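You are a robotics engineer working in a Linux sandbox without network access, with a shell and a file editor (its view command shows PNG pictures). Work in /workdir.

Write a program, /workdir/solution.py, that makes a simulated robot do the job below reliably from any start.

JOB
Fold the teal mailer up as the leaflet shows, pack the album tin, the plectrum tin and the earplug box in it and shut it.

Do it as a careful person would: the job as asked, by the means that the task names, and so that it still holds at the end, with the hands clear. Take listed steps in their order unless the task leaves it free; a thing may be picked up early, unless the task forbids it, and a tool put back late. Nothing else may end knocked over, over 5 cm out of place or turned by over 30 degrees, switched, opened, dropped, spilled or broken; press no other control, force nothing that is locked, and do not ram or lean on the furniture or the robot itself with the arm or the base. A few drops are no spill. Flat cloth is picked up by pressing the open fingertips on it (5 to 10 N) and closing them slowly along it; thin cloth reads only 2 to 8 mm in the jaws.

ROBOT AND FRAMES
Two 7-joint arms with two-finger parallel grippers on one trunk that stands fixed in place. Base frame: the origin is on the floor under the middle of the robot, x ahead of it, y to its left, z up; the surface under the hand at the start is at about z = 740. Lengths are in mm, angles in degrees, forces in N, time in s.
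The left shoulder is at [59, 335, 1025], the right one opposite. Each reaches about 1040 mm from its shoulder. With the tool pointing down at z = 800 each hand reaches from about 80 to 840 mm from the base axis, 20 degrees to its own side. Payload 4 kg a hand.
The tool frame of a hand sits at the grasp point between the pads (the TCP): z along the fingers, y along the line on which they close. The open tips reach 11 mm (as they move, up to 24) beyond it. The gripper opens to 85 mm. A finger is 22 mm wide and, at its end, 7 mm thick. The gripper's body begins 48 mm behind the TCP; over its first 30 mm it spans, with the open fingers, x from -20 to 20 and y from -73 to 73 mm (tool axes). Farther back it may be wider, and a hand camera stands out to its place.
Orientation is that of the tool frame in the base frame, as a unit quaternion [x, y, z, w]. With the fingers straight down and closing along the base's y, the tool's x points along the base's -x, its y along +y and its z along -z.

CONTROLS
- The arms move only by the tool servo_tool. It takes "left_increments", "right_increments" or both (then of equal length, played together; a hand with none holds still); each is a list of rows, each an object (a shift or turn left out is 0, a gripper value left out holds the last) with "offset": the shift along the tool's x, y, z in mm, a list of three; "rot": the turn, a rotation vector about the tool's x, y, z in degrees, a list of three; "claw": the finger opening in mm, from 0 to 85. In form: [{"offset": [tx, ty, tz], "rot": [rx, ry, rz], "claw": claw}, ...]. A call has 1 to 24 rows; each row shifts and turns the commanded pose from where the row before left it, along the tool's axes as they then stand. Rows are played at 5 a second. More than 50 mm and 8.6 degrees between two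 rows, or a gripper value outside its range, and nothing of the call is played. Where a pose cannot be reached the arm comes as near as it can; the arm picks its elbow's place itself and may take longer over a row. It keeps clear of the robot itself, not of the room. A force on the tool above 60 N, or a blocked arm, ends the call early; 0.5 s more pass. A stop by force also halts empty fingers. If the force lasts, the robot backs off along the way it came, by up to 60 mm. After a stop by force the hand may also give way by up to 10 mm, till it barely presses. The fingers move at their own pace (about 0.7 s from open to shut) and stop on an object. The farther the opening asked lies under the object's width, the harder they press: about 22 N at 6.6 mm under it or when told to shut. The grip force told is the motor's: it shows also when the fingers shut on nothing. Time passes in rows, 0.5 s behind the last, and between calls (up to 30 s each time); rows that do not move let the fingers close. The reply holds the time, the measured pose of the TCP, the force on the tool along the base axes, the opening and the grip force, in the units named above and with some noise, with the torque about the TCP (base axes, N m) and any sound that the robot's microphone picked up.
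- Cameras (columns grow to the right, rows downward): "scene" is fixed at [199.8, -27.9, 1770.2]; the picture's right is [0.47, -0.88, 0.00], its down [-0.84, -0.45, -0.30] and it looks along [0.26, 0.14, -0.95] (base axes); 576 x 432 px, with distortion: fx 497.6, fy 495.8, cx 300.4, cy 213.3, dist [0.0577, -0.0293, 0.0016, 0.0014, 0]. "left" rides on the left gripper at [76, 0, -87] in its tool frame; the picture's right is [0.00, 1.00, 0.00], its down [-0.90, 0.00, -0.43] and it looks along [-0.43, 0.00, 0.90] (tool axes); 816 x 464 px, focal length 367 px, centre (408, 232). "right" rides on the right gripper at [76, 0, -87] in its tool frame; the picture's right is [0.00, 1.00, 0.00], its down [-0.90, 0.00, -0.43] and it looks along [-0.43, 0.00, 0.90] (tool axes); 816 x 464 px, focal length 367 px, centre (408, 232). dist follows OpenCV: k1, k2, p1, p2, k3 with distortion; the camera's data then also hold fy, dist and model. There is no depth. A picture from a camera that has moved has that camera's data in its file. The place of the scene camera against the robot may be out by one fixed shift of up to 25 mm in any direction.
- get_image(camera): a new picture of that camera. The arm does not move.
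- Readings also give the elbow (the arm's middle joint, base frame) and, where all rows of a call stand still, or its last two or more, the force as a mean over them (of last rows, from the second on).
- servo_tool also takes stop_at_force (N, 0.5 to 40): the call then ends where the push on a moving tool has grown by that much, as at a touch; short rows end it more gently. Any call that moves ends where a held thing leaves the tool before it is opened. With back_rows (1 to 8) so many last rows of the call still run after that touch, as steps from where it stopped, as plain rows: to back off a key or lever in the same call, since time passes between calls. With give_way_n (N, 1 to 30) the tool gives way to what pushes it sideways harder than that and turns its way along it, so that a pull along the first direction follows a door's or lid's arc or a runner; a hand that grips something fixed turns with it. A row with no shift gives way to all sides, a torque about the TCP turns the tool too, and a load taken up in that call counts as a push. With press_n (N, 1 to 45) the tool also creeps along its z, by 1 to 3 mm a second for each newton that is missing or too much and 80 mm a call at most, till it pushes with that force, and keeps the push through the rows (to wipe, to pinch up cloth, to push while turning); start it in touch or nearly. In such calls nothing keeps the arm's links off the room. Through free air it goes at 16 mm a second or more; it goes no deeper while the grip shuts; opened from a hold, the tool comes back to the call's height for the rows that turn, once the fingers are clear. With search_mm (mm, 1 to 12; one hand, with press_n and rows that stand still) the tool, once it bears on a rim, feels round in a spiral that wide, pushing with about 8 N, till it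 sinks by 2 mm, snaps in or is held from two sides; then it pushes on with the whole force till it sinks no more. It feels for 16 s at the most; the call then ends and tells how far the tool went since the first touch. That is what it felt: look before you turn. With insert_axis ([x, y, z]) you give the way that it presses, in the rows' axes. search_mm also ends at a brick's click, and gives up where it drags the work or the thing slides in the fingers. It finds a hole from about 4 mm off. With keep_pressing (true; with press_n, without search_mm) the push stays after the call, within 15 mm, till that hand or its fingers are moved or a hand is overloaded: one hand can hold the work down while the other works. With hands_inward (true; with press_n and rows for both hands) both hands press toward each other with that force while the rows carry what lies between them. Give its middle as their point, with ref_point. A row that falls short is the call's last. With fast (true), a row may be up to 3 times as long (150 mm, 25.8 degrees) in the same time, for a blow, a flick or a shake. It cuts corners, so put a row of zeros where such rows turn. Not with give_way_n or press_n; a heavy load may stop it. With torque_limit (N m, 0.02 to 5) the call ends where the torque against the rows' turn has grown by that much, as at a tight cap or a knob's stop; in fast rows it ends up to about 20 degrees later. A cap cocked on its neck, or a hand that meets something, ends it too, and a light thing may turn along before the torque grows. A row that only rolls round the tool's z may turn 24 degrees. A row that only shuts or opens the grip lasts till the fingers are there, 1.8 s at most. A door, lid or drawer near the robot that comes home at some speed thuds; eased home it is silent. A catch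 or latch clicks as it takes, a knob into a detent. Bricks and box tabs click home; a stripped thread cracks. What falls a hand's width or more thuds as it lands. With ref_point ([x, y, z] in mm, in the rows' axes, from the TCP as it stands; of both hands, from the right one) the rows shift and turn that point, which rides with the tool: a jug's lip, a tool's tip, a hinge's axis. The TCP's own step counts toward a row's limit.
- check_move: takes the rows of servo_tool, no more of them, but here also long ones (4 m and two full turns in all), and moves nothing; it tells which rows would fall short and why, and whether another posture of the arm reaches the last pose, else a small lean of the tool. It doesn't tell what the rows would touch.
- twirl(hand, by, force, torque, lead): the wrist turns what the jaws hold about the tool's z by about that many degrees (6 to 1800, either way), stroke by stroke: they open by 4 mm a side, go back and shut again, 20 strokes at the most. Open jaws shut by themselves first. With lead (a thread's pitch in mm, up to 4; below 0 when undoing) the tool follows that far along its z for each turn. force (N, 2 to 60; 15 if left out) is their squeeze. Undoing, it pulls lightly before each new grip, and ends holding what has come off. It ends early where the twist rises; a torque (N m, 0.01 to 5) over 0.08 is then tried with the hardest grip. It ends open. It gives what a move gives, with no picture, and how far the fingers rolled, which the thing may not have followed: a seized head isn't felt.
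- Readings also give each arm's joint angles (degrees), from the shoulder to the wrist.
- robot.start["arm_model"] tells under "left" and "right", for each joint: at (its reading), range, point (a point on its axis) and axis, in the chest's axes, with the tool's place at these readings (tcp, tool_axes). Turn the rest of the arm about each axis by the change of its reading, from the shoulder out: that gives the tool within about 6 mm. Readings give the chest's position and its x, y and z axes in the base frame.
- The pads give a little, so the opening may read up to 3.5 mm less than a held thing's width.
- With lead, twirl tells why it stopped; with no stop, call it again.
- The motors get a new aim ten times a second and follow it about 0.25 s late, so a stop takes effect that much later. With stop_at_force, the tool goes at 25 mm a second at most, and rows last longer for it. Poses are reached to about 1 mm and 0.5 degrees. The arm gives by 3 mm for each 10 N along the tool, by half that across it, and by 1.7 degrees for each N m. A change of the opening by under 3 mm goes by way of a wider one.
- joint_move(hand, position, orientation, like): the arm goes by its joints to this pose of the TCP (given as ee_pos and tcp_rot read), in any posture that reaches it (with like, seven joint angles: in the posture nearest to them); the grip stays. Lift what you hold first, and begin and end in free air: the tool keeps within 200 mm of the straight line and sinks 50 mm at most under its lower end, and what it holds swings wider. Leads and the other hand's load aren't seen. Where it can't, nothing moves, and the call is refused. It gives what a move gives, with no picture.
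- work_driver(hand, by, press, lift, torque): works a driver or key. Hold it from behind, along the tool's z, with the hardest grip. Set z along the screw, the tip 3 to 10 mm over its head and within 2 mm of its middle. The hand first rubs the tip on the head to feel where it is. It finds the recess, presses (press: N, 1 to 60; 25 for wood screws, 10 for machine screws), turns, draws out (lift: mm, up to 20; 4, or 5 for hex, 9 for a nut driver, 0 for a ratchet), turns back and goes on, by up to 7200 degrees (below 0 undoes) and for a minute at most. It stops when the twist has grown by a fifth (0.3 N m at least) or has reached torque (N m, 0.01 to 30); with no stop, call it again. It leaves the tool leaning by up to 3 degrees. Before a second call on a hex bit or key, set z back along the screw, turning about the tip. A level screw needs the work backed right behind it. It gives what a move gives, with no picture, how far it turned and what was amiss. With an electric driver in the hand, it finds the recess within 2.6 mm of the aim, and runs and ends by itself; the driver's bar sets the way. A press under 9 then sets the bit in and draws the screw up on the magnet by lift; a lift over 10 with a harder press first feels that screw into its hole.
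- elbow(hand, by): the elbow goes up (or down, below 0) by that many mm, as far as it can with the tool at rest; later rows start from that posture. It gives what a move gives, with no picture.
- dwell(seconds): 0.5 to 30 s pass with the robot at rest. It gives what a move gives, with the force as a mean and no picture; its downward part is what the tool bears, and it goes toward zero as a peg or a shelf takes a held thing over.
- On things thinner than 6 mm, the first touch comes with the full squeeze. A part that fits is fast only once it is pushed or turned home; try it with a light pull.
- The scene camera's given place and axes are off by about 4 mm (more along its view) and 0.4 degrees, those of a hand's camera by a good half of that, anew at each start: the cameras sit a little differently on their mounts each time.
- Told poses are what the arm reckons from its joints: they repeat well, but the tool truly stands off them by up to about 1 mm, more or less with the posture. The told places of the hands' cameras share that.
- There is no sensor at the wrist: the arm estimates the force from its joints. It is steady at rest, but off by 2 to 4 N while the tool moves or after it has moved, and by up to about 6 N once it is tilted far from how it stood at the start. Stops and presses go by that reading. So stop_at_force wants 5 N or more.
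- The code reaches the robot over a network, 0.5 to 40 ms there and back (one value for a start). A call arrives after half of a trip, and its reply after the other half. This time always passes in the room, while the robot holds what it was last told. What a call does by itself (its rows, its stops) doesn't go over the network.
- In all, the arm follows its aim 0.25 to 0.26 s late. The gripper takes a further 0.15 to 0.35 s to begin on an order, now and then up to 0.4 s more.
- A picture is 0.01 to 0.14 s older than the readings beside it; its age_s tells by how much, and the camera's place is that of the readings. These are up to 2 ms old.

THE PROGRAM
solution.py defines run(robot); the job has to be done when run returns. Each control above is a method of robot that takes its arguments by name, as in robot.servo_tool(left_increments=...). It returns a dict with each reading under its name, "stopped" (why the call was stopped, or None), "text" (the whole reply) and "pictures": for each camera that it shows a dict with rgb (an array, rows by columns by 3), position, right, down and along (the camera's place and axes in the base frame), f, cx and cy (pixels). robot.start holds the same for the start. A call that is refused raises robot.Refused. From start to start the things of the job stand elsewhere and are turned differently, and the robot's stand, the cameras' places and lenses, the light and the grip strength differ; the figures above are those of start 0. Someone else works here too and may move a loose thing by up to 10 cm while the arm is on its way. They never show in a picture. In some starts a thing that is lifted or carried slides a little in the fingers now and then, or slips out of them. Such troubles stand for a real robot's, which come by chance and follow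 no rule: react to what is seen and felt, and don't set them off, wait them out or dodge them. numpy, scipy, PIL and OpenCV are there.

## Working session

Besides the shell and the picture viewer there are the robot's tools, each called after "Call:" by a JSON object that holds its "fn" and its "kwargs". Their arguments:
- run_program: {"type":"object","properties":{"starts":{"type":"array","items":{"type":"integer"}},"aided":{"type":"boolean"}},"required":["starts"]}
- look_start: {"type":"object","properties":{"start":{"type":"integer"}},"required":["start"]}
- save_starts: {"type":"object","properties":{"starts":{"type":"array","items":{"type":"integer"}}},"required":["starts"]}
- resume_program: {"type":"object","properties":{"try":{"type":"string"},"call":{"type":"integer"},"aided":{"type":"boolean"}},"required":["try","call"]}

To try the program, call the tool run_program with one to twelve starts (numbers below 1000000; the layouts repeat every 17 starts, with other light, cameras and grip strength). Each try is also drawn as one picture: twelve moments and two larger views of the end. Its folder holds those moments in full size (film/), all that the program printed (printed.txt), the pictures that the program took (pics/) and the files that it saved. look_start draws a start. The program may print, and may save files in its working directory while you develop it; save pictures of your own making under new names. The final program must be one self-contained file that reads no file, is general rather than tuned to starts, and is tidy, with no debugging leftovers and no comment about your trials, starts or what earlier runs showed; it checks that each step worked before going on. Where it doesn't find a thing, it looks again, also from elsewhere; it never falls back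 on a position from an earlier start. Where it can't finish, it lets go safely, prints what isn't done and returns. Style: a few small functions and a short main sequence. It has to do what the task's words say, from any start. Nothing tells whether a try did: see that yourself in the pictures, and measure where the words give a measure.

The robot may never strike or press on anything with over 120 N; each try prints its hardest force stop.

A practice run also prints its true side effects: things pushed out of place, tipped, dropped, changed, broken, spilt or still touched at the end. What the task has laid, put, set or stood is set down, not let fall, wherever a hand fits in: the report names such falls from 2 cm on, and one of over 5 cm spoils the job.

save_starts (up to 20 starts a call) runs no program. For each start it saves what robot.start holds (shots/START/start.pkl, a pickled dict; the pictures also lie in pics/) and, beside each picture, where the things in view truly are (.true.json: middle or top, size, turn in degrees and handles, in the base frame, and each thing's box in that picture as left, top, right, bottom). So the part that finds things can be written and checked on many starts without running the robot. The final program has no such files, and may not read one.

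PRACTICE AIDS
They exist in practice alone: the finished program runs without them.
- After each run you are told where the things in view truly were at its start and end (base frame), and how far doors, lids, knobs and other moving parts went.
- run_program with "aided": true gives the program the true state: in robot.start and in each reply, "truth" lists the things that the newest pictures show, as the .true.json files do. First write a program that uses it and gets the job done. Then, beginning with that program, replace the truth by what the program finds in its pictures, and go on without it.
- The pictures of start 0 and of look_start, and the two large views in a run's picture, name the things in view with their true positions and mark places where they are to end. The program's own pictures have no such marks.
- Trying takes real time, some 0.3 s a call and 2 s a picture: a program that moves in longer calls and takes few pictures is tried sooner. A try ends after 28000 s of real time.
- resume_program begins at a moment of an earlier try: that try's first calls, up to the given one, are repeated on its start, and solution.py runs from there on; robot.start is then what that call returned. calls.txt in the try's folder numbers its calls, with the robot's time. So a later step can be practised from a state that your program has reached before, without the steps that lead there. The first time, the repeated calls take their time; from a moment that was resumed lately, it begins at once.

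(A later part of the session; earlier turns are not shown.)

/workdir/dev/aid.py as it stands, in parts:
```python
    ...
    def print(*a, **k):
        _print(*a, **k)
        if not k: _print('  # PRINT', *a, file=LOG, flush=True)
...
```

View /workdir/runs/059_start307/film.png

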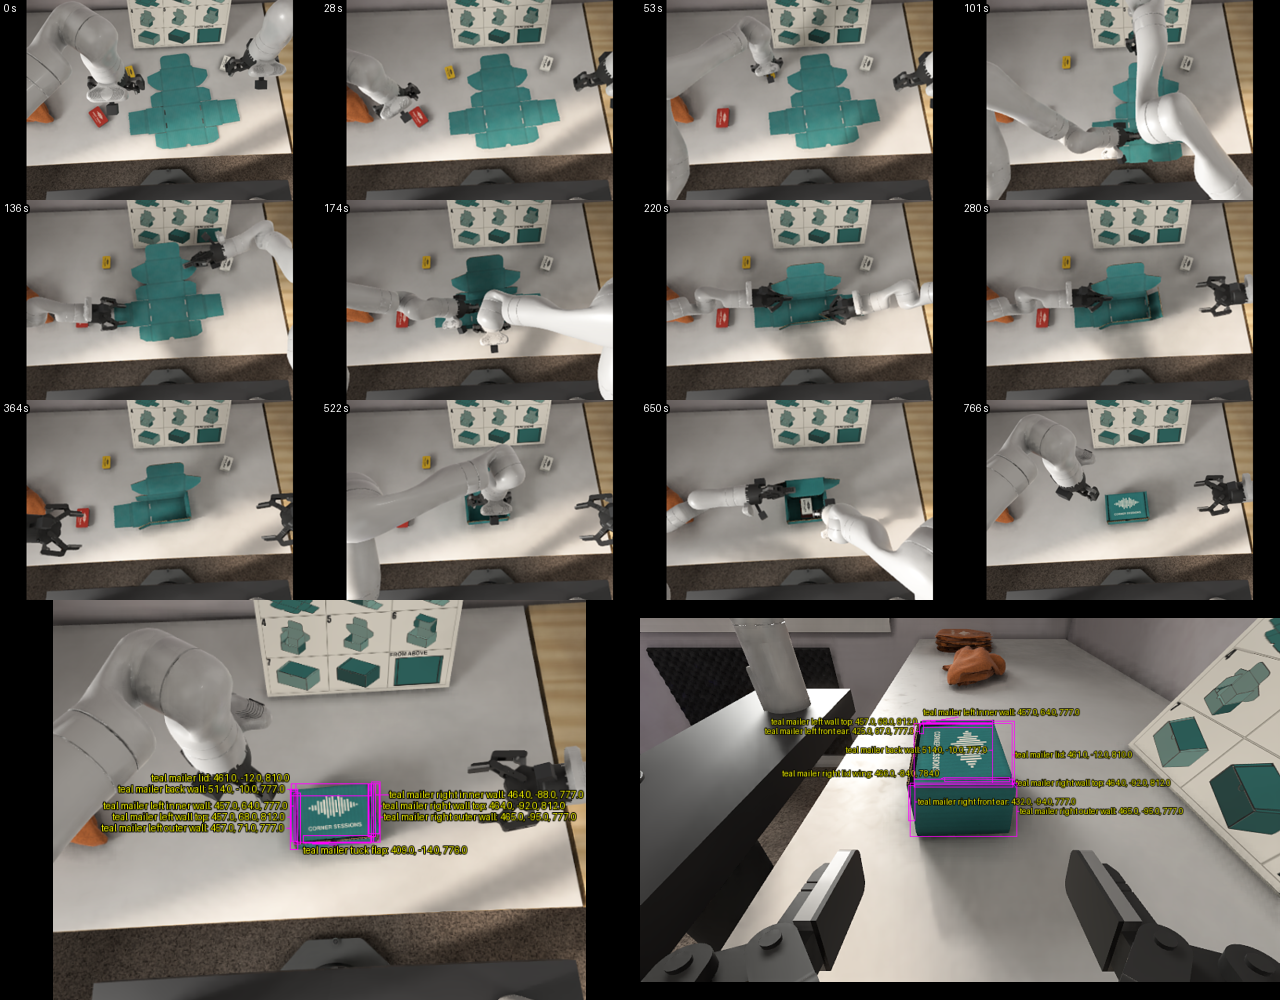

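```bash
cd /workdir && cat dev/build.py; cat dev/m0.py; ls dev; sed -n 141,145p runs/059_start307/calls.txt; sed -n 161,163p runs/059_start307/calls.txt; sed -n 1,140p src/c_know.py
```

```text
"""build.py main.py [try call] : solution.py = src parts + aid + dev main"""
import sys,glob,pickle,os
os.chdir('/workdir')
def source(main):
    return ''.join(open(f).read() for f in sorted(glob.glob('src/*.py')))+open('dev/aid.py').read()+open(main).read()
if __name__=='__main__':
    s=source(sys.argv[1])
    if len(sys.argv)>2:
        d=(glob.glob('runs/'+sys.argv[2]) or glob.glob('runs/%03d_*'%int(sys.argv[2])))[0]; n=int(sys.argv[3]); h=next(h for h in pickle.load(open(d+'/hist.pkl','rb')) if h['n']==n)
        s+='\nCALL0=%d\nRESUME=%r\n'%(n,{k:h[k] for k in ('aim','state','table')}); print(os.path.basename(d),n)
    open('solution.py','w').write(s); compile(s,'s','exec')
aid.py
base0.py
build.py
chaos.py
ev.py
evs.sh
feat.py
feat2.py
forces.py
g.sh
ins.py
ins2.py
itemset.py
jl.py
kin.py
last.sh
lg.sh
lib.py
lib1.py
m0.py
m1.py
m2.py
m3.py
m4.py
m5.py
m6.py
mk.sh
ml.sh
mock.py
mont.py
ortho.py
p218.py
regr.py
regr2.py
show.py
sim.py
sub.py
t1.py
tab.py
tops.py
und.py
141 328.1 s servo_tool
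142 330.9 s servo_tool
143 332.6 s servo_tool
144 335.1 s servo_tool
145 336.6 s servo_tool
161 377.5 s servo_tool
162 383.2 s servo_tool
163 385.7 s servo_tool


# ---------------------------------------------------------------- what is where

class Mailer:
    """The mailer as it was last seen."""

    def __init__(self, rig):
        self.rig, self.state = rig, dict.fromkeys([*PLACE, *FOLDS, *MOUNTS], 0.0)

    def __getitem__(self, key):
        return self.state[key]

    @property
    def frame(self):
        return frame_of(self.state)

    @property
    def lid(self):
        """How far the lid leans forward from upright."""
        return self["back"] + self["lid"] - 90

    def locked(self, side):
        return self[f"{side} wall"] > 83

    def views(self, hands, state, low=False):
        station = on_table(max(state["x"] - (0 if low else 125), 340), state["y"], -90)
        pose = shift(262, 0, 150) @ attitude(180, 78) if low else shift(272, 0, 288) @ attitude(180, 57)
        return self.rig.views({hand: station @ hand.mirrored(pose) for hand in hands})

    def find(self, views):
        """Find the flat blank, and by it the errors of the cameras' mounts."""
        around = on_table(500, 0, 0, CARD)
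        pattern = paint([(np.subtract(panel[3], (0, 85)), TEAL) for panel in PANELS.values()], (240, 220), 8)
        _, pose = best_matches(top_view(views, self.state, around, 680, 8, "only_teal"), pattern, 8, range(0, 360, 4))[0]
        pose = around @ pose @ shift(0, -85, 0)
        state, met = fit_edges(views, {**self.state, **place_of(pose)}, dict.fromkeys(PLACE, 30))
        if met > 0.2:
            self.state, met = fit_edges(views + self.views(self.rig.hands, state), state, {**dict.fromkeys(PLACE, 30), **MOUNTS})
        return met > 0.5

    def look(self, hand=None, *outcomes):
        """Look with one hand or both. Each outcome gives likely angles: of the fold just worked, then of others that it moved."""
        guesses = [{**self.state, **outcome} for outcome in (*outcomes, {})]
        views = self.views([hand] if hand else self.rig.hands, guesses[0])
        if hand:
            views += self.views([hand], guesses[0], low=True)
        worked = list(outcomes[0] if outcomes else ())
        free = [fold for fold in FOLDS if " " not in fold or "wing" in fold or not self.locked(fold.split()[0])]
        slack = {**dict.fromkeys(PLACE, 20), **dict.fromkeys(free, 4), **dict.fromkeys(worked, 10)}
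        restless, fits = dict.fromkeys([*worked[:1], "front", "lid", "flap"]), []
        for guess in guesses:
            state, met = fit_edges(views, guess, slack)
            fits.append((state, met))
            if met < 0.5:
                state = climb(views, guess, [*PLACE, "back", "lid"], (40, 20, 20, 10, 10, 5))
            fits.append(fit_edges(views, climb(views, state, restless, (64, 32, 22, 16, 11, 7)), slack))
        state, met = max(fits, key=lambda fit: merit(views, fit[0]) + 500 * fit[1])
        check(met > 0.35, "the mailer cannot be made out")
        self.state = state


def search(rig):
    """More and more pictures of the table, taken from one place after another."""
    views = []
    for x, y, lean in ((430, 240, 20), (560, 240, -8), (520, 460, 8), (420, 160, 0)):
        lookout = shift(y, 0, 330) @ attitude(270, 0, lean)
        views += rig.views({hand: on_table(x, 0, -90) @ hand.mirrored(lookout) for hand in rig.hands})
        if len(views) > 2:
            yield views


def last_border(strip, places):
    """The last of the places, one for each row of a strip of a top view, at which the colour changes all across."""
    change = np.linalg.norm(np.median(strip[4:] - strip[:-4], axis=1), axis=1)
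    borders = places[2:-2][change > max(0.2, 0.4 * change.max())]
    return borders[-1] - 6 if len(borders) else places[0]


class Table:
    """The table's front and right edges, the things still to pack, and what else stands on it."""

    def __init__(self, box):
        self.box, self.items, self.packed, self.shown = box, {}, {}, {}
        self.front = self.right = self.clutter = None

    def survey(self):
        for views in search(self.box.rig):
            if self.front is None and self.box.find(views):
                self.measure(views)
            if self.front is not None and self.find_items(views):
                return
        raise Failed("not everything was found on the table")

    def measure(self, views):
        plan = top_view(views, self.box.state, on_table(500, 0, 0), 800, 4)
        ys = np.arange(-800, 801, 4)
        xs = ys + 500
        near, aside = (xs > 175) & (xs < 460), (ys > -640) & (ys < -160)
        self.front = last_border(plan[(ys > -280) & (ys < 600)][:, near].swapaxes(0, 1), xs[near])
        self.right = last_border(plan[aside][:, (xs > self.front + 20) & (xs < self.front + 440)], ys[aside])
        rows, columns = np.nonzero(cv2.erode(np.uint8(np.ptp(plan, axis=2) > 0.55), np.ones((3, 3)))[::3, ::3])
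        coloured = np.column_stack([xs[::3][columns], ys[::3][rows]])
        self.clutter = coloured[(off_blank(coloured, self.box.frame) > 15) & (coloured > (self.front + 20, self.right + 20)).all(1)]

    def bears(self, pose):
        return self.front + 20 < pose[0, 3] < self.front + 470 and pose[1, 3] > self.right + 20

    def spot(self, views, name, near, half):
        """Where a thing lies, face up or else with its plain underside up, or None."""
        undersides = (pose for pose, *size, full in patches(views, self.box.state, near, half)
                      if full > 0.87 and np.allclose(size, ITEMS[name][:2], atol=4.5) and self.bears(pose))
        top = spot_item(views, self.box.state, name, near, half)
        return next(undersides, None) if top is None else top

    def others(self, name):
        return np.vstack([self.clutter, *(pose[:2, 3] for other, pose in self.items.items() if other != name), (0, 0)])

    def stray(self, views, name):
        """Something near a missing thing's place that may be that thing standing on its edge, or None."""
        islands = (pose for pose, length, width, full in patches(views, self.box.state, self.items[name], 200)
                   if full < -0.5 and 40 < length < 140 and width > 22 and self.bears(pose))
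        return next((pose for pose in islands if cdist([pose[:2, 3]], self.others(name)).min() > 80), None)

    def find_items(self, views):
        for name in (name for name in ITEMS if name not in self.packed):
            pose = self.spot(views, name, on_table(540, 50, 0, ITEM_HEIGHT), 700)
            if pose is None:
                return False
            self.items[name] = pose
            self.clutter = self.clutter[np.linalg.norm(self.clutter - pose[:2, 3], axis=1) > 75]
        return True

    def places(self):
        """Where the blank is to lie so that the far end of its lid is in reach, and where it is then folded."""
        y = self.right + 400
        far = self.clutter[abs(self.clutter[:, 1] - y) < 160, 0].min(initial=1000)
        x = max(min(self.front + 105, 392, far - 385), self.front + 35, 335)
        y = max(min(y, -30, np.sqrt(max(712 ** 2 - (x + 256) ** 2, 0)) - 335), self.right + 245, -120)
        return on_table(x, y, -90), on_table(max(480, self.front + 165), np.clip(self.right + 400, 0, 100), -90)
```

```bash
cd /workdir && grep -l "out of reach" runs/04[6-9]*/printed.txt runs/05*/printed.txt; ls runs/059_start307/pics | grep png | sed -n 30,75p | tr '\n' ' '
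```

```text
runs/059_start307/printed.txt
123_right.png 125_right.png 131_right.png 133_right.png 139_right.png 141_right.png 150_right.png 153_right.png 166_left.png 167_right.png 170_left.png 172_left.png 182_left.png 183_right.png 185_left.png 186_right.png 189_left.png 190_right.png 192_left.png 194_left.png 204_left.png 205_right.png 207_left.png 208_right.png 211_left.png 212_right.png 214_left.png 216_left.png 222_left.png 224_left.png 229_left.png 231_left.png 240_left.png 242_left.png 255_left.png 256_right.png 259_left.png 261_left.png 262_right.png 264_left.png 266_left.png 271_left.png 277_left.png 279_left.png 280_right.png 282_left.png 
```

```bash
cd /workdir && cp solution.py old/final059.py && cat > solution.py <<'E'
def run(robot):
    print(robot.start["text"][:2200])
E
```

```text
(no output)
```

Call:
{"fn": "resume_program", "kwargs": {"try": "059_start307", "call": 141}}

```text
start 307: the program ran to its end; ended at 328 s after 0 calls; force stops 0; side effects: order box right side is still touched; order box right inner is still touched; picture: runs/060_start307/film.png
truly, at the start (base frame, mm): teal mailer middle [429.0, -82.0, 741.0], turned -85.0 degrees; album tin middle [444.0, 276.0, 748.0], turned -146.0 degrees; teal mailer inside top [433.0, -81.0, 743.0], turned -85.0 degrees; plectrum tin middle [640.0, 144.0, 748.0], turned -165.0 degrees; earplug box middle [663.0, -289.0, 748.0], turned 156.0 degrees; teal mailer right inner wall middle [446.0, -277.0, 741.0], turned to 0.0 degrees (shut 90.0, open 0.0); teal mailer right wall top middle [443.0, -239.0, 741.0], turned to 0.0 degrees (shut 90.0, open 0.0); teal mailer right back ear middle [526.0, -178.0, 741.0], turned to 0.0 degrees (shut 90.0, open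 0.0); teal mailer right outer wall middle [440.0, -200.0, 741.0], turned to -0.0 degrees (shut 90.0, open 0.0); teal mailer right lid wing middle [614.0, -165.0, 741.0], turned to 0.0 degrees (shut 90.0, open 0.0); teal mailer right front ear middle [351.0, -193.0, 741.0], turned to -0.0 degrees (shut 90.0, open 0.0); teal mailer back wall middle [519.0, -74.0, 741.0], turned to -0.0 degrees (shut 90.0, open 0.0); teal mailer left inner wall middle [413.0, 114.0, 741.0], turned to 0.0 degrees (shut 90.0, open 0.0); teal mailer left wall top middle [416.0, 76.0, 741.0], turned to 0.0 degrees (shut 90.0, open 0.0); teal mailer left outer wall middle [419.0, 37.0, 741.0], turned to -0.0 degrees (shut 90.0, open 0.0); teal mailer lid middle [606.0, -67.0, 741.0], turned to -0.0 degrees (shut 90.0, open 0.0)
truly, at the end (base frame, mm): teal mailer middle [459.0, -18.0, 741.0], turned -86.0 degrees; album tin middle [443.0, 341.0, 748.0], turned 180.0 degrees; teal mailer inside top [463.0, -18.0, 743.0], turned -86.0 degrees; plectrum tin middle [694.0, 249.0, 748.0], turned 180.0 degrees; earplug box middle [663.0, -289.0, 748.0], turned 156.0 degrees; teal mailer right wall top middle [465.0, -97.0, 812.0], turned to 93.2 degrees (shut 90.0, open 0.0); teal mailer right front ear middle [433.0, -100.0, 777.0], turned to 89.7 degrees (shut 90.0, open 0.0); teal mailer right outer wall middle [465.0, -101.0, 777.0], turned to 90.2 degrees (shut 90.0, open 0.0); teal mailer right inner wall middle [464.0, -95.0, 777.0], turned to 87.1 degrees (shut 90.0, open 0.0); teal mailer right back ear middle [496.0, -96.0, 776.0], turned to 89.7 degrees (shut 90.0, open 0.0); teal mailer front wall middle [403.0, -22.0, 777.0], turned to 86.5 degrees (shut 90.0, open 0.0); teal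 mailer left front ear middle [389.0, 80.0, 775.0], turned to -16.2 degrees (shut 90.0, open 0.0); teal mailer left inner wall middle [445.0, 178.0, 742.0], turned to 0.6 degrees (shut 90.0, open 0.0); teal mailer left wall top middle [448.0, 139.0, 742.0], turned to -0.6 degrees (shut 90.0, open 0.0); teal mailer right lid wing middle [539.0, -111.0, 862.0], turned to -0.6 degrees (shut 90.0, open 0.0); teal mailer back wall middle [514.0, -14.0, 777.0], turned to 88.1 degrees (shut 90.0, open 0.0)
truly, parts that move: teal mailer right inner wall turns from 90 (shut) to 0 (open) degrees: 0 at the start, 0 to 109.5 on the way, 87.1 at the end; teal mailer right wall top turns from 90 (shut) to 0 (open) degrees: 0 at the start, -0.1 to 99.3 on the way, 93.2 at the end; teal mailer right back ear turns from 90 (shut) to 0 (open) degrees: 0 at the start, -25.3 to 151.8 on the way, 89.7 at the end; teal mailer right outer wall turns from 90 (shut) to 0 (open) degrees: -0 at the start, -0 to 90.3 on the way, 90.2 at the end; teal mailer right lid wing turns from 90 (shut) to 0 (open) degrees: 0 at the start, -1.4 to 13.5 on the way, -0.6 at the end; teal mailer right front ear turns from 90 (shut) to 0 (open) degrees: -0 at the start, -40.5 to 146.4 on the way, 89.7 at the end; teal mailer back wall turns from 90 (shut) to 0 (open) degrees: -0 at the start, -0 to 88.7 on the way, 88.1 at the end; teal mailer left inner wall turns from 90 (shut) to 0 (open) degrees: 0 at the start, 0 to 3 on the way, 0.6 at the end
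clock: 328.1
left_ee_pos: [345.4, 164.5, 791.3]
left_tcp_rot: [0.7, -0.507, 0.408, 0.295]
left_wrist_force: [0.5, 2.7, 1.0]
left_ft_torque: [0.28, -0.28, -0.2]
left_gripper_width: 0.0
left_grip_force: 17.6
left_joint angles: [-74.1, 119.9, -86.3, 144.9, 106.5, 51.8, 4.9]
left_elbow: [150.1, 686.8, 820.0]
left hand out of reach, approached as far as the arm can: row 5 (row 5: joint 4 at its end (1 is at the shoulder); short by 23.0 mm and 0.0 degrees)
right_ee_pos: [434.4, -99.9, 810.4]
right_tcp_rot: [-0.036, 0.983, 0.004, 0.178]
right_wrist_force: [-2.4, -0.9, 18.9]
right_ft_torque: [-0.21, 0.19, -0.09]
right_gripper_width: 9.6
right_grip_force: 24.6
right_joint angles: [15.5, 36.1, -33.7, 123.4, 78.4, 32.0, 71.9]
right_elbow: [298.0, -271.0, 1367.0]
left joints allow a turn about the tool's z of: [210.0, -180.0]
chest position: [-0.3, -0.1, 1024.8]
chest axes: [[1.0, 0.0, 0.0004], [0.0, 1.0, 0.0], [-0.0004, 0.0, 1.0]]
```

Call:
{"fn": "resume_program", "kwargs": {"try": "059_start307", "call": 161}}

```text
start 307: the program ran to its end; ended at 378 s after 0 calls; force stops 0; side effects: order box right side is still touched; order box right inner is still touched; picture: runs/061_start307/film.png
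truly, at the start (base frame, mm): teal mailer middle [429.0, -82.0, 741.0], turned -85.0 degrees; album tin middle [444.0, 276.0, 748.0], turned -146.0 degrees; teal mailer inside top [433.0, -81.0, 743.0], turned -85.0 degrees; plectrum tin middle [640.0, 144.0, 748.0], turned -165.0 degrees; earplug box middle [663.0, -289.0, 748.0], turned 156.0 degrees; teal mailer right inner wall middle [446.0, -277.0, 741.0], turned to 0.0 degrees (shut 90.0, open 0.0); teal mailer right wall top middle [443.0, -239.0, 741.0], turned to 0.0 degrees (shut 90.0, open 0.0); teal mailer right back ear middle [526.0, -178.0, 741.0], turned to 0.0 degrees (shut 90.0, open 0.0); teal mailer right outer wall middle [440.0, -200.0, 741.0], turned to -0.0 degrees (shut 90.0, open 0.0); teal mailer right lid wing middle [614.0, -165.0, 741.0], turned to 0.0 degrees (shut 90.0, open 0.0); teal mailer right front ear middle [351.0, -193.0, 741.0], turned to -0.0 degrees (shut 90.0, open 0.0); teal mailer back wall middle [519.0, -74.0, 741.0], turned to -0.0 degrees (shut 90.0, open 0.0); teal mailer left inner wall middle [413.0, 114.0, 741.0], turned to 0.0 degrees (shut 90.0, open 0.0); teal mailer left wall top middle [416.0, 76.0, 741.0], turned to 0.0 degrees (shut 90.0, open 0.0); teal mailer left outer wall middle [419.0, 37.0, 741.0], turned to -0.0 degrees (shut 90.0, open 0.0); teal mailer lid middle [606.0, -67.0, 741.0], turned to -0.0 degrees (shut 90.0, open 0.0)
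truly, at the end (base frame, mm): teal mailer middle [459.0, -16.0, 742.0], turned -86.0 degrees; album tin middle [443.0, 341.0, 748.0], turned 180.0 degrees; teal mailer inside top [463.0, -16.0, 743.0], turned -86.0 degrees; plectrum tin middle [694.0, 249.0, 748.0], turned 180.0 degrees; earplug box middle [663.0, -289.0, 748.0], turned 156.0 degrees; teal mailer right wall top middle [465.0, -96.0, 812.0], turned to 92.5 degrees (shut 90.0, open 0.0); teal mailer right front ear middle [433.0, -98.0, 777.0], turned to 89.5 degrees (shut 90.0, open 0.0); teal mailer right inner wall middle [464.0, -93.0, 777.0], turned to 87.9 degrees (shut 90.0, open 0.0); teal mailer right outer wall middle [465.0, -99.0, 777.0], turned to 90.0 degrees (shut 90.0, open 0.0); teal mailer right back ear middle [496.0, -94.0, 776.0], turned to 89.5 degrees (shut 90.0, open 0.0); teal mailer left front ear middle [390.0, 82.0, 775.0], turned to -16.2 degrees (shut 90.0, open 0.0); teal mailer front wall middle [403.0, -20.0, 777.0], turned to 86.5 degrees (shut 90.0, open 0.0); teal mailer left wall top middle [449.0, 141.0, 742.0], turned to -0.6 degrees (shut 90.0, open 0.0); teal mailer left inner wall middle [446.0, 179.0, 742.0], turned to 0.6 degrees (shut 90.0, open 0.0); teal mailer right lid wing middle [539.0, -110.0, 862.0], turned to -0.6 degrees (shut 90.0, open 0.0); teal mailer left outer wall middle [451.0, 103.0, 742.0], turned to 0.1 degrees (shut 90.0, open 0.0)
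truly, parts that move: teal mailer right inner wall turns from 90 (shut) to 0 (open) degrees: 0 at the start, 0 to 88 on the way, 87.9 at the end; teal mailer right wall top turns from 90 (shut) to 0 (open) degrees: 0 at the start, 0 to 93.3 on the way, 92.5 at the end; teal mailer right back ear turns from 90 (shut) to 0 (open) degrees: 0 at the start, 0 to 89.7 on the way, 89.5 at the end; teal mailer right outer wall turns from 90 (shut) to 0 (open) degrees: -0 at the start, -0 to 90.2 on the way, 90 at the end; teal mailer right lid wing turns from 90 (shut) to 0 (open) degrees: 0 at the start, -0.6 to 0 on the way, -0.6 at the end; teal mailer right front ear turns from 90 (shut) to 0 (open) degrees: -0 at the start, -0 to 89.7 on the way, 89.5 at the end; teal mailer back wall turns from 90 (shut) to 0 (open) degrees: -0 at the start, -0 to 88.1 on the way, 88.1 at the end; teal mailer left inner wall turns from 90 (shut) to 0 (open) degrees: 0 at the start, 0 to 0.6 on the way, 0.6 at the end
clock: 377.5
left_ee_pos: [348.3, 146.4, 781.3]
left_tcp_rot: [0.711, -0.493, 0.399, 0.304]
left_wrist_force: [1.6, 1.6, 1.6]
left_ft_torque: [0.54, -0.29, -0.3]
left_gripper_width: 0.0
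left_grip_force: 20.0
left_joint angles: [-70.0, 117.4, -80.8, 145.0, -64.6, -47.0, 175.2]
left_elbow: [179.1, 686.8, 837.0]
left hand out of reach, approached as far as the arm can: row 6 (row 6: joint 4, 7 at its end (1 is at the shoulder); short by 34.0 mm and 2.0 degrees)
right_ee_pos: [435.9, -98.2, 809.7]
right_tcp_rot: [-0.034, 0.983, 0.008, 0.178]
right_wrist_force: [-4.0, -2.4, 19.1]
right_ft_torque: [-0.12, -0.07, -0.15]
right_gripper_width: 9.6
right_grip_force: 24.6
right_joint angles: [38.3, 31.2, -1.7, 124.0, 58.6, 14.7, 88.4]
right_elbow: [234.0, -199.0, 1385.0]
left joints allow a turn about the tool's z of: [50.0, -350.0]
chest position: [-0.3, -0.1, 1024.8]
chest axes: [[1.0, 0.0, 0.0004], [0.0, 1.0, 0.0], [-0.0004, 0.0, 1.0]]
```

```bash
cd /workdir && cp old/final059.py solution.py
```

```text
(no output)
```

```bash
cd /workdir && cat src/e_pack.py; cat dev/jl.py; cat dev/ml.sh; cat dev/sim.py; wc -l dev/mock.py dev/kin.py dev/aid.py
```

```text
# ---------------------------------------------------------------- moving and packing the things

def hand_for(box, pose):
    return box.rig.left if pose[1, 3] > box["y"] / 2 else box.rig.right


def over_item(hand, top, width, height, lean):
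    """The hand so far above its grasp of a thing. It leans to its camera, and as it must to keep the wrist in reach."""
    if not 25 < hand.sign * heading(top) % 360 <= 205:
        top = top @ turn(Z, 180)
    homeward = (hand.shoulder - top[:2, 3]) @ top[:2, :2] - (5.3 * lean, 0)
    far = np.linalg.norm(homeward)
    stretch = far - np.clip(far, *np.sqrt(np.square((262, 718)) - (height + 40) ** 2))
    out, back = (lean, 0) + unit(homeward) * stretch / 5.3
    return top @ tips((0, 0, height + 3 + abs(back) / 2.6 + abs(out) / 15 - ITEM_HEIGHT), attitude(0, out, back), width)[0]


def holds(hand, name):
    return abs(hand.read("gripper_width") - ITEMS[name][1]) < 3


def stand_clear(table, name, gap):
    """If a thing lies within so much of the folded mailer, nudge it off with that and draw back. Tells whether it did."""
    box, home = table.box, table.places()[1]
    x, y, _ = apply(np.linalg.inv(box.frame), table.items[name][:3, 3])
    if not (box.locked("left") and abs(x) < 85 + gap and -125 < y < 230):
        return False
    hand = box.rig.left if x > 0 else box.rig.right
    box.look()
    hold_side(hand, box.frame)
    for frame in (box.frame, home @ shift(-60 * hand.sign, 0, 0), home @ shift(60 * hand.sign, 0, 0)):
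        hand.go(frame, [on_side(48, 0)], step=8)
    hand.draw_back()
    box.look(None, place_of(frame))
    table.items[name] = frame @ shift(-235 * hand.sign, y, ITEM_HEIGHT) @ turn(Z, -90)
    return True


def tip_over(box, hand, pose):
    """Brush toward the mailer across a thing that stands on its edge."""
    way = 48 * np.sign((box.frame - pose)[:3, 3] @ pose[:3, 1])
    stroke = (-way, 100), (-way, 20), (way, 20), (way, 100)
    box.rig.play({hand: [(over_item(hand, pose @ shift(0, y, 0), 0, height, 0), 0) for y, height in stroke]}, step=15)


def close_in(table, name):
    """Look at a thing from close by, and see to it that it lies flat and free. Gives the hand above it and its views."""
    rig = table.box.rig
    for aside in (0, 0, 30, -30, 60, -60):
        near = table.items[name]
        hand = hand_for(table.box, near)
        if distance(hand.other.aim, near) < 300:
            rig.park(hand.other)
        views = rig.views({hand: over_item(hand, near @ shift(0, aside, 0), 50, 170, 0)})
        top = table.spot(views, name, near, 220)
        seen = table.stray(views, name) if top is None else top
        table.items[name] = near if seen is None else seen
        if stand_clear(table, name, 125 if top is None else 100):
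            continue
        if top is not None:
            return hand, views
        if seen is None:
            table.survey()
        elif distance(seen, near) < 25:
            tip_over(table.box, hand, seen)
    raise Failed(f"the {name} cannot be made out")


def still_there(table, name, views, hand):
    """Whether a thing's place looks, from just above it, as it did in earlier views."""
    before, now = (cv2.GaussianBlur(top_view(v, table.box.state, table.items[name], 60, 1, "without_teal"), (0, 0), 1.5)
                   for v in (views, [hand.rig.view(hand)]))
    score, moved = best_matches(now, cv2.getRectSubPix(before, np.add(ITEMS[name][:2], 8), (60, 60)), 1, [0])[0]
    return score > 0.5 and distance(moved, np.eye(4)) < 7


def pick(table, name, lean):
    """Lift a thing. Gives the hand, and the pose of the thing's top in its frame."""
    rig, width = table.box.rig, ITEMS[name][1]
    for attempt in range(4):
        hand, views = close_in(table, name)
        top, wide = table.items[name], width + 26
        above, near, grasp = (over_item(hand, top, width, height, lean) for height in (70, 22, 0))
        rig.play({hand: [(above, wide), (near, wide), (near, wide)]})
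        if attempt > 1 or still_there(table, name, views, hand):
            rig.play({hand: [(grasp, wide - 6)]}, stop_at_force=10)
        if distance(hand.pose(), grasp) < 7:
            rig.play({hand: [(grasp, claw) for claw in (width + 8, width, width - 6.5, width - 6.5, width - 6.5)]})
        if holds(hand, name):
            rig.play({hand: [(shift(0, 0, 8) @ grasp, hand.claw), (above, hand.claw)]}, step=25)
        if holds(hand, name):
            pitch = np.degrees(np.arctan2(-grasp[2, 0], -grasp[2, 2]))
            return hand, np.linalg.inv(tips((0, 0, apply(grasp, tip_reach(width) * Z)[2] - top[2, 3]), attitude(0, pitch), width)[0])
        hand.draw_back(85, 40)
    raise Failed(f"the {name} cannot be picked up")


def put(hand, name, grasp, start):
    """Lower a held thing from so high, and let go if it gets down."""
    rig, wide = hand.rig, ITEMS[name][1] + 8
    rig.play({hand: [(shift(0, 0, start) @ grasp, hand.claw)]}, step=30)
    rig.play({hand: [(shift(0, 0, -1) @ grasp, hand.claw)]}, stop_at_force=9)
    if not holds(hand, name) or distance(hand.pose(), grasp) > 38:
        return False
    rig.play({hand: [(shift(0, 0, z) @ hand.aim, wide) for z in (0, 0, 0, 0, 5, start + 20)]}, step=25)
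    return True


def move_item(table, name, top):
    table.box.rig.park(*table.box.rig.hands)
    hand, grip = pick(table, name, 0)
    check(put(hand, name, top @ np.linalg.inv(grip), 50), f"the {name} was not set down")
    table.items[name] = top


def seen_grip(hand, state, name, grip):
    """How a held thing now sits in the fingers, in which it may have slid or turned."""
    view, pose = hand.rig.view(hand), hand.pose()
    fits = []
    for pitch in range(-24, 25, 4):
        turned = turn(Y, pitch, (0, 0, 15)) @ grip
        plan = top_view([view], state, pose @ turned, 75, 0.75, "without_teal")
        score, slid = best_matches(plan, item_pattern(name, 0.75, -3), 0.75, (0, 180))[0]
        fits.append((score - abs(pitch) / 400, turned @ shift(slid[0, 3], 0, 0)))
    score, seen = max(fits, key=lambda fit: fit[0])
    return seen if score > 0.48 and distance(seen, grip) > 4.5 else grip


def seen_inside(table, hand, name):
    """Whether more of a thing's colour, or of the grey of its underside, shows in the mailer than at the first look for it."""
    box, colour = table.box, ITEMS[name][2]
    for _ in range(2):
        frame = box.frame
        views = box.rig.views({hand: frame @ shift(0, -20, 170) @ attitude(270, 8)})
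        box.look()
        if distance(frame, box.frame) < 12:
            break
    plan = top_view(views, box.state, box.frame @ shift(0, 0, 30), 70, 2)[14:-14]
    misfits = np.array([np.ptp(plan - tone, axis=2) for tone in (colour, SHADOW, TEAL, *(ITEMS[n][2] for n in table.packed))])
    likes = ([misfits[0], misfits[:2].min(0)] < misfits.min(0) + 0.03) & ((plan - colour).mean(2) > -1)
    areas = np.array([cv2.erode(np.uint8(like), np.ones((5, 5))).sum() for like in likes])
    return any(areas > 1.15 * table.shown.setdefault(name, areas) + 60)


def lay_inside(table, hand, name, grip):
    """Lay a held thing on the floor of the mailer, or on those packed before it. Tells whether it got there in the fingers."""
    box = table.box
    top = box.frame @ shift(0, 2, CARD + ITEM_HEIGHT * (sum(table.packed.values()) + 1)) @ turn(Z, -90)
    depth = TABLE + 108 - top[2, 3]
    way = [(hand.aim, hand.claw), *hand.place(box.frame, [(shift(200, -15, 125) @ attitude(270), hand.claw)]),
           (shift(0, 0, depth) @ top @ np.linalg.inv(grip), hand.claw)]
    box.rig.play({hand: way[1:]}, step=30)
    laid = holds(hand, name) and put(hand, name, top @ np.linalg.inv(seen_grip(hand, box.state, name, grip)), depth)
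    if holds(hand, name):
        box.rig.play({hand: way[::-1]}, step=30)
        put(hand, name, shift(0, 0, -70) @ hand.aim, 70)
    elif not laid:
        table.items[name] = box.frame @ shift(190 * hand.sign, -20, ITEM_HEIGHT) @ turn(Z, -90)  # where to look for it first
    return laid


def pack(box, table, name):
    laid = False
    if not seen_inside(table, hand_for(box, table.items[name]), name):
        hand, grip = pick(table, name, 8)
        aimed_at = box.frame
        laid = lay_inside(table, hand, name, grip)
        seen = seen_inside(table, hand, name)
        check(seen or (laid and distance(aimed_at, box.frame) < 25), f"the {name} did not get into the mailer")
    table.packed[name] = laid  # what slipped in may lie beside the pile
    del table.items[name]
import pickle,glob,sys,numpy as np
for d in sorted(sum((glob.glob('runs/'+a) for a in sys.argv[1:]),[])):
    H=pickle.load(open(d+'/hist.pkl','rb')); o=[]
    for s in ('left','right'):
        J=np.array([h['reply'][s+'_joint angles'] for h in H])
        for k,f in ((3,np.argmax),(4,lambda a:np.argmax(abs(a))),(5,np.argmin),(6,lambda a:np.argmax(abs(a)))):
            i=f(J[:,k]); o.append('%s%d %.0f %s'%(s[0],k+1,J[i,k],H[i]['where'][0][:8]))
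    print(d[5:],*o,sep='|')
#!/bin/bash
# ml.sh layouts... : mock runs, two at a time, only warnings
cd /workdir; echo $@ | tr ' ' '\n' | xargs -P2 -I{} sh -c 'L={} python3 /tmp/t1.py > /tmp/l{}.txt 2>&1'
for k in $@; do echo "== $k"; sed -E 's/ e \[[^]]*\] w [-0-9.]+//g; s/\{[lr].link[ab]>(front|right wall|left wall|right wing) [0-9]+\}//g' /tmp/l$k.txt | grep -E "\{|Could|table|done|mailer is|Error|File|slide.*(BOX|alb|ple|ear)" | cut -c1-200; done
import sys; sys.path.insert(0,'/workdir/dev')
from mock import *
from build import source
def simulate(main,*a,corner=(265,-520),**k):
    m=Mock(*a,**k); g={'MOCK':corner}; exec(compile(source(main),'all','exec'),g); g['run'](m); return m
  153 dev/mock.py
   34 dev/kin.py
  122 dev/aid.py
  309 total
```

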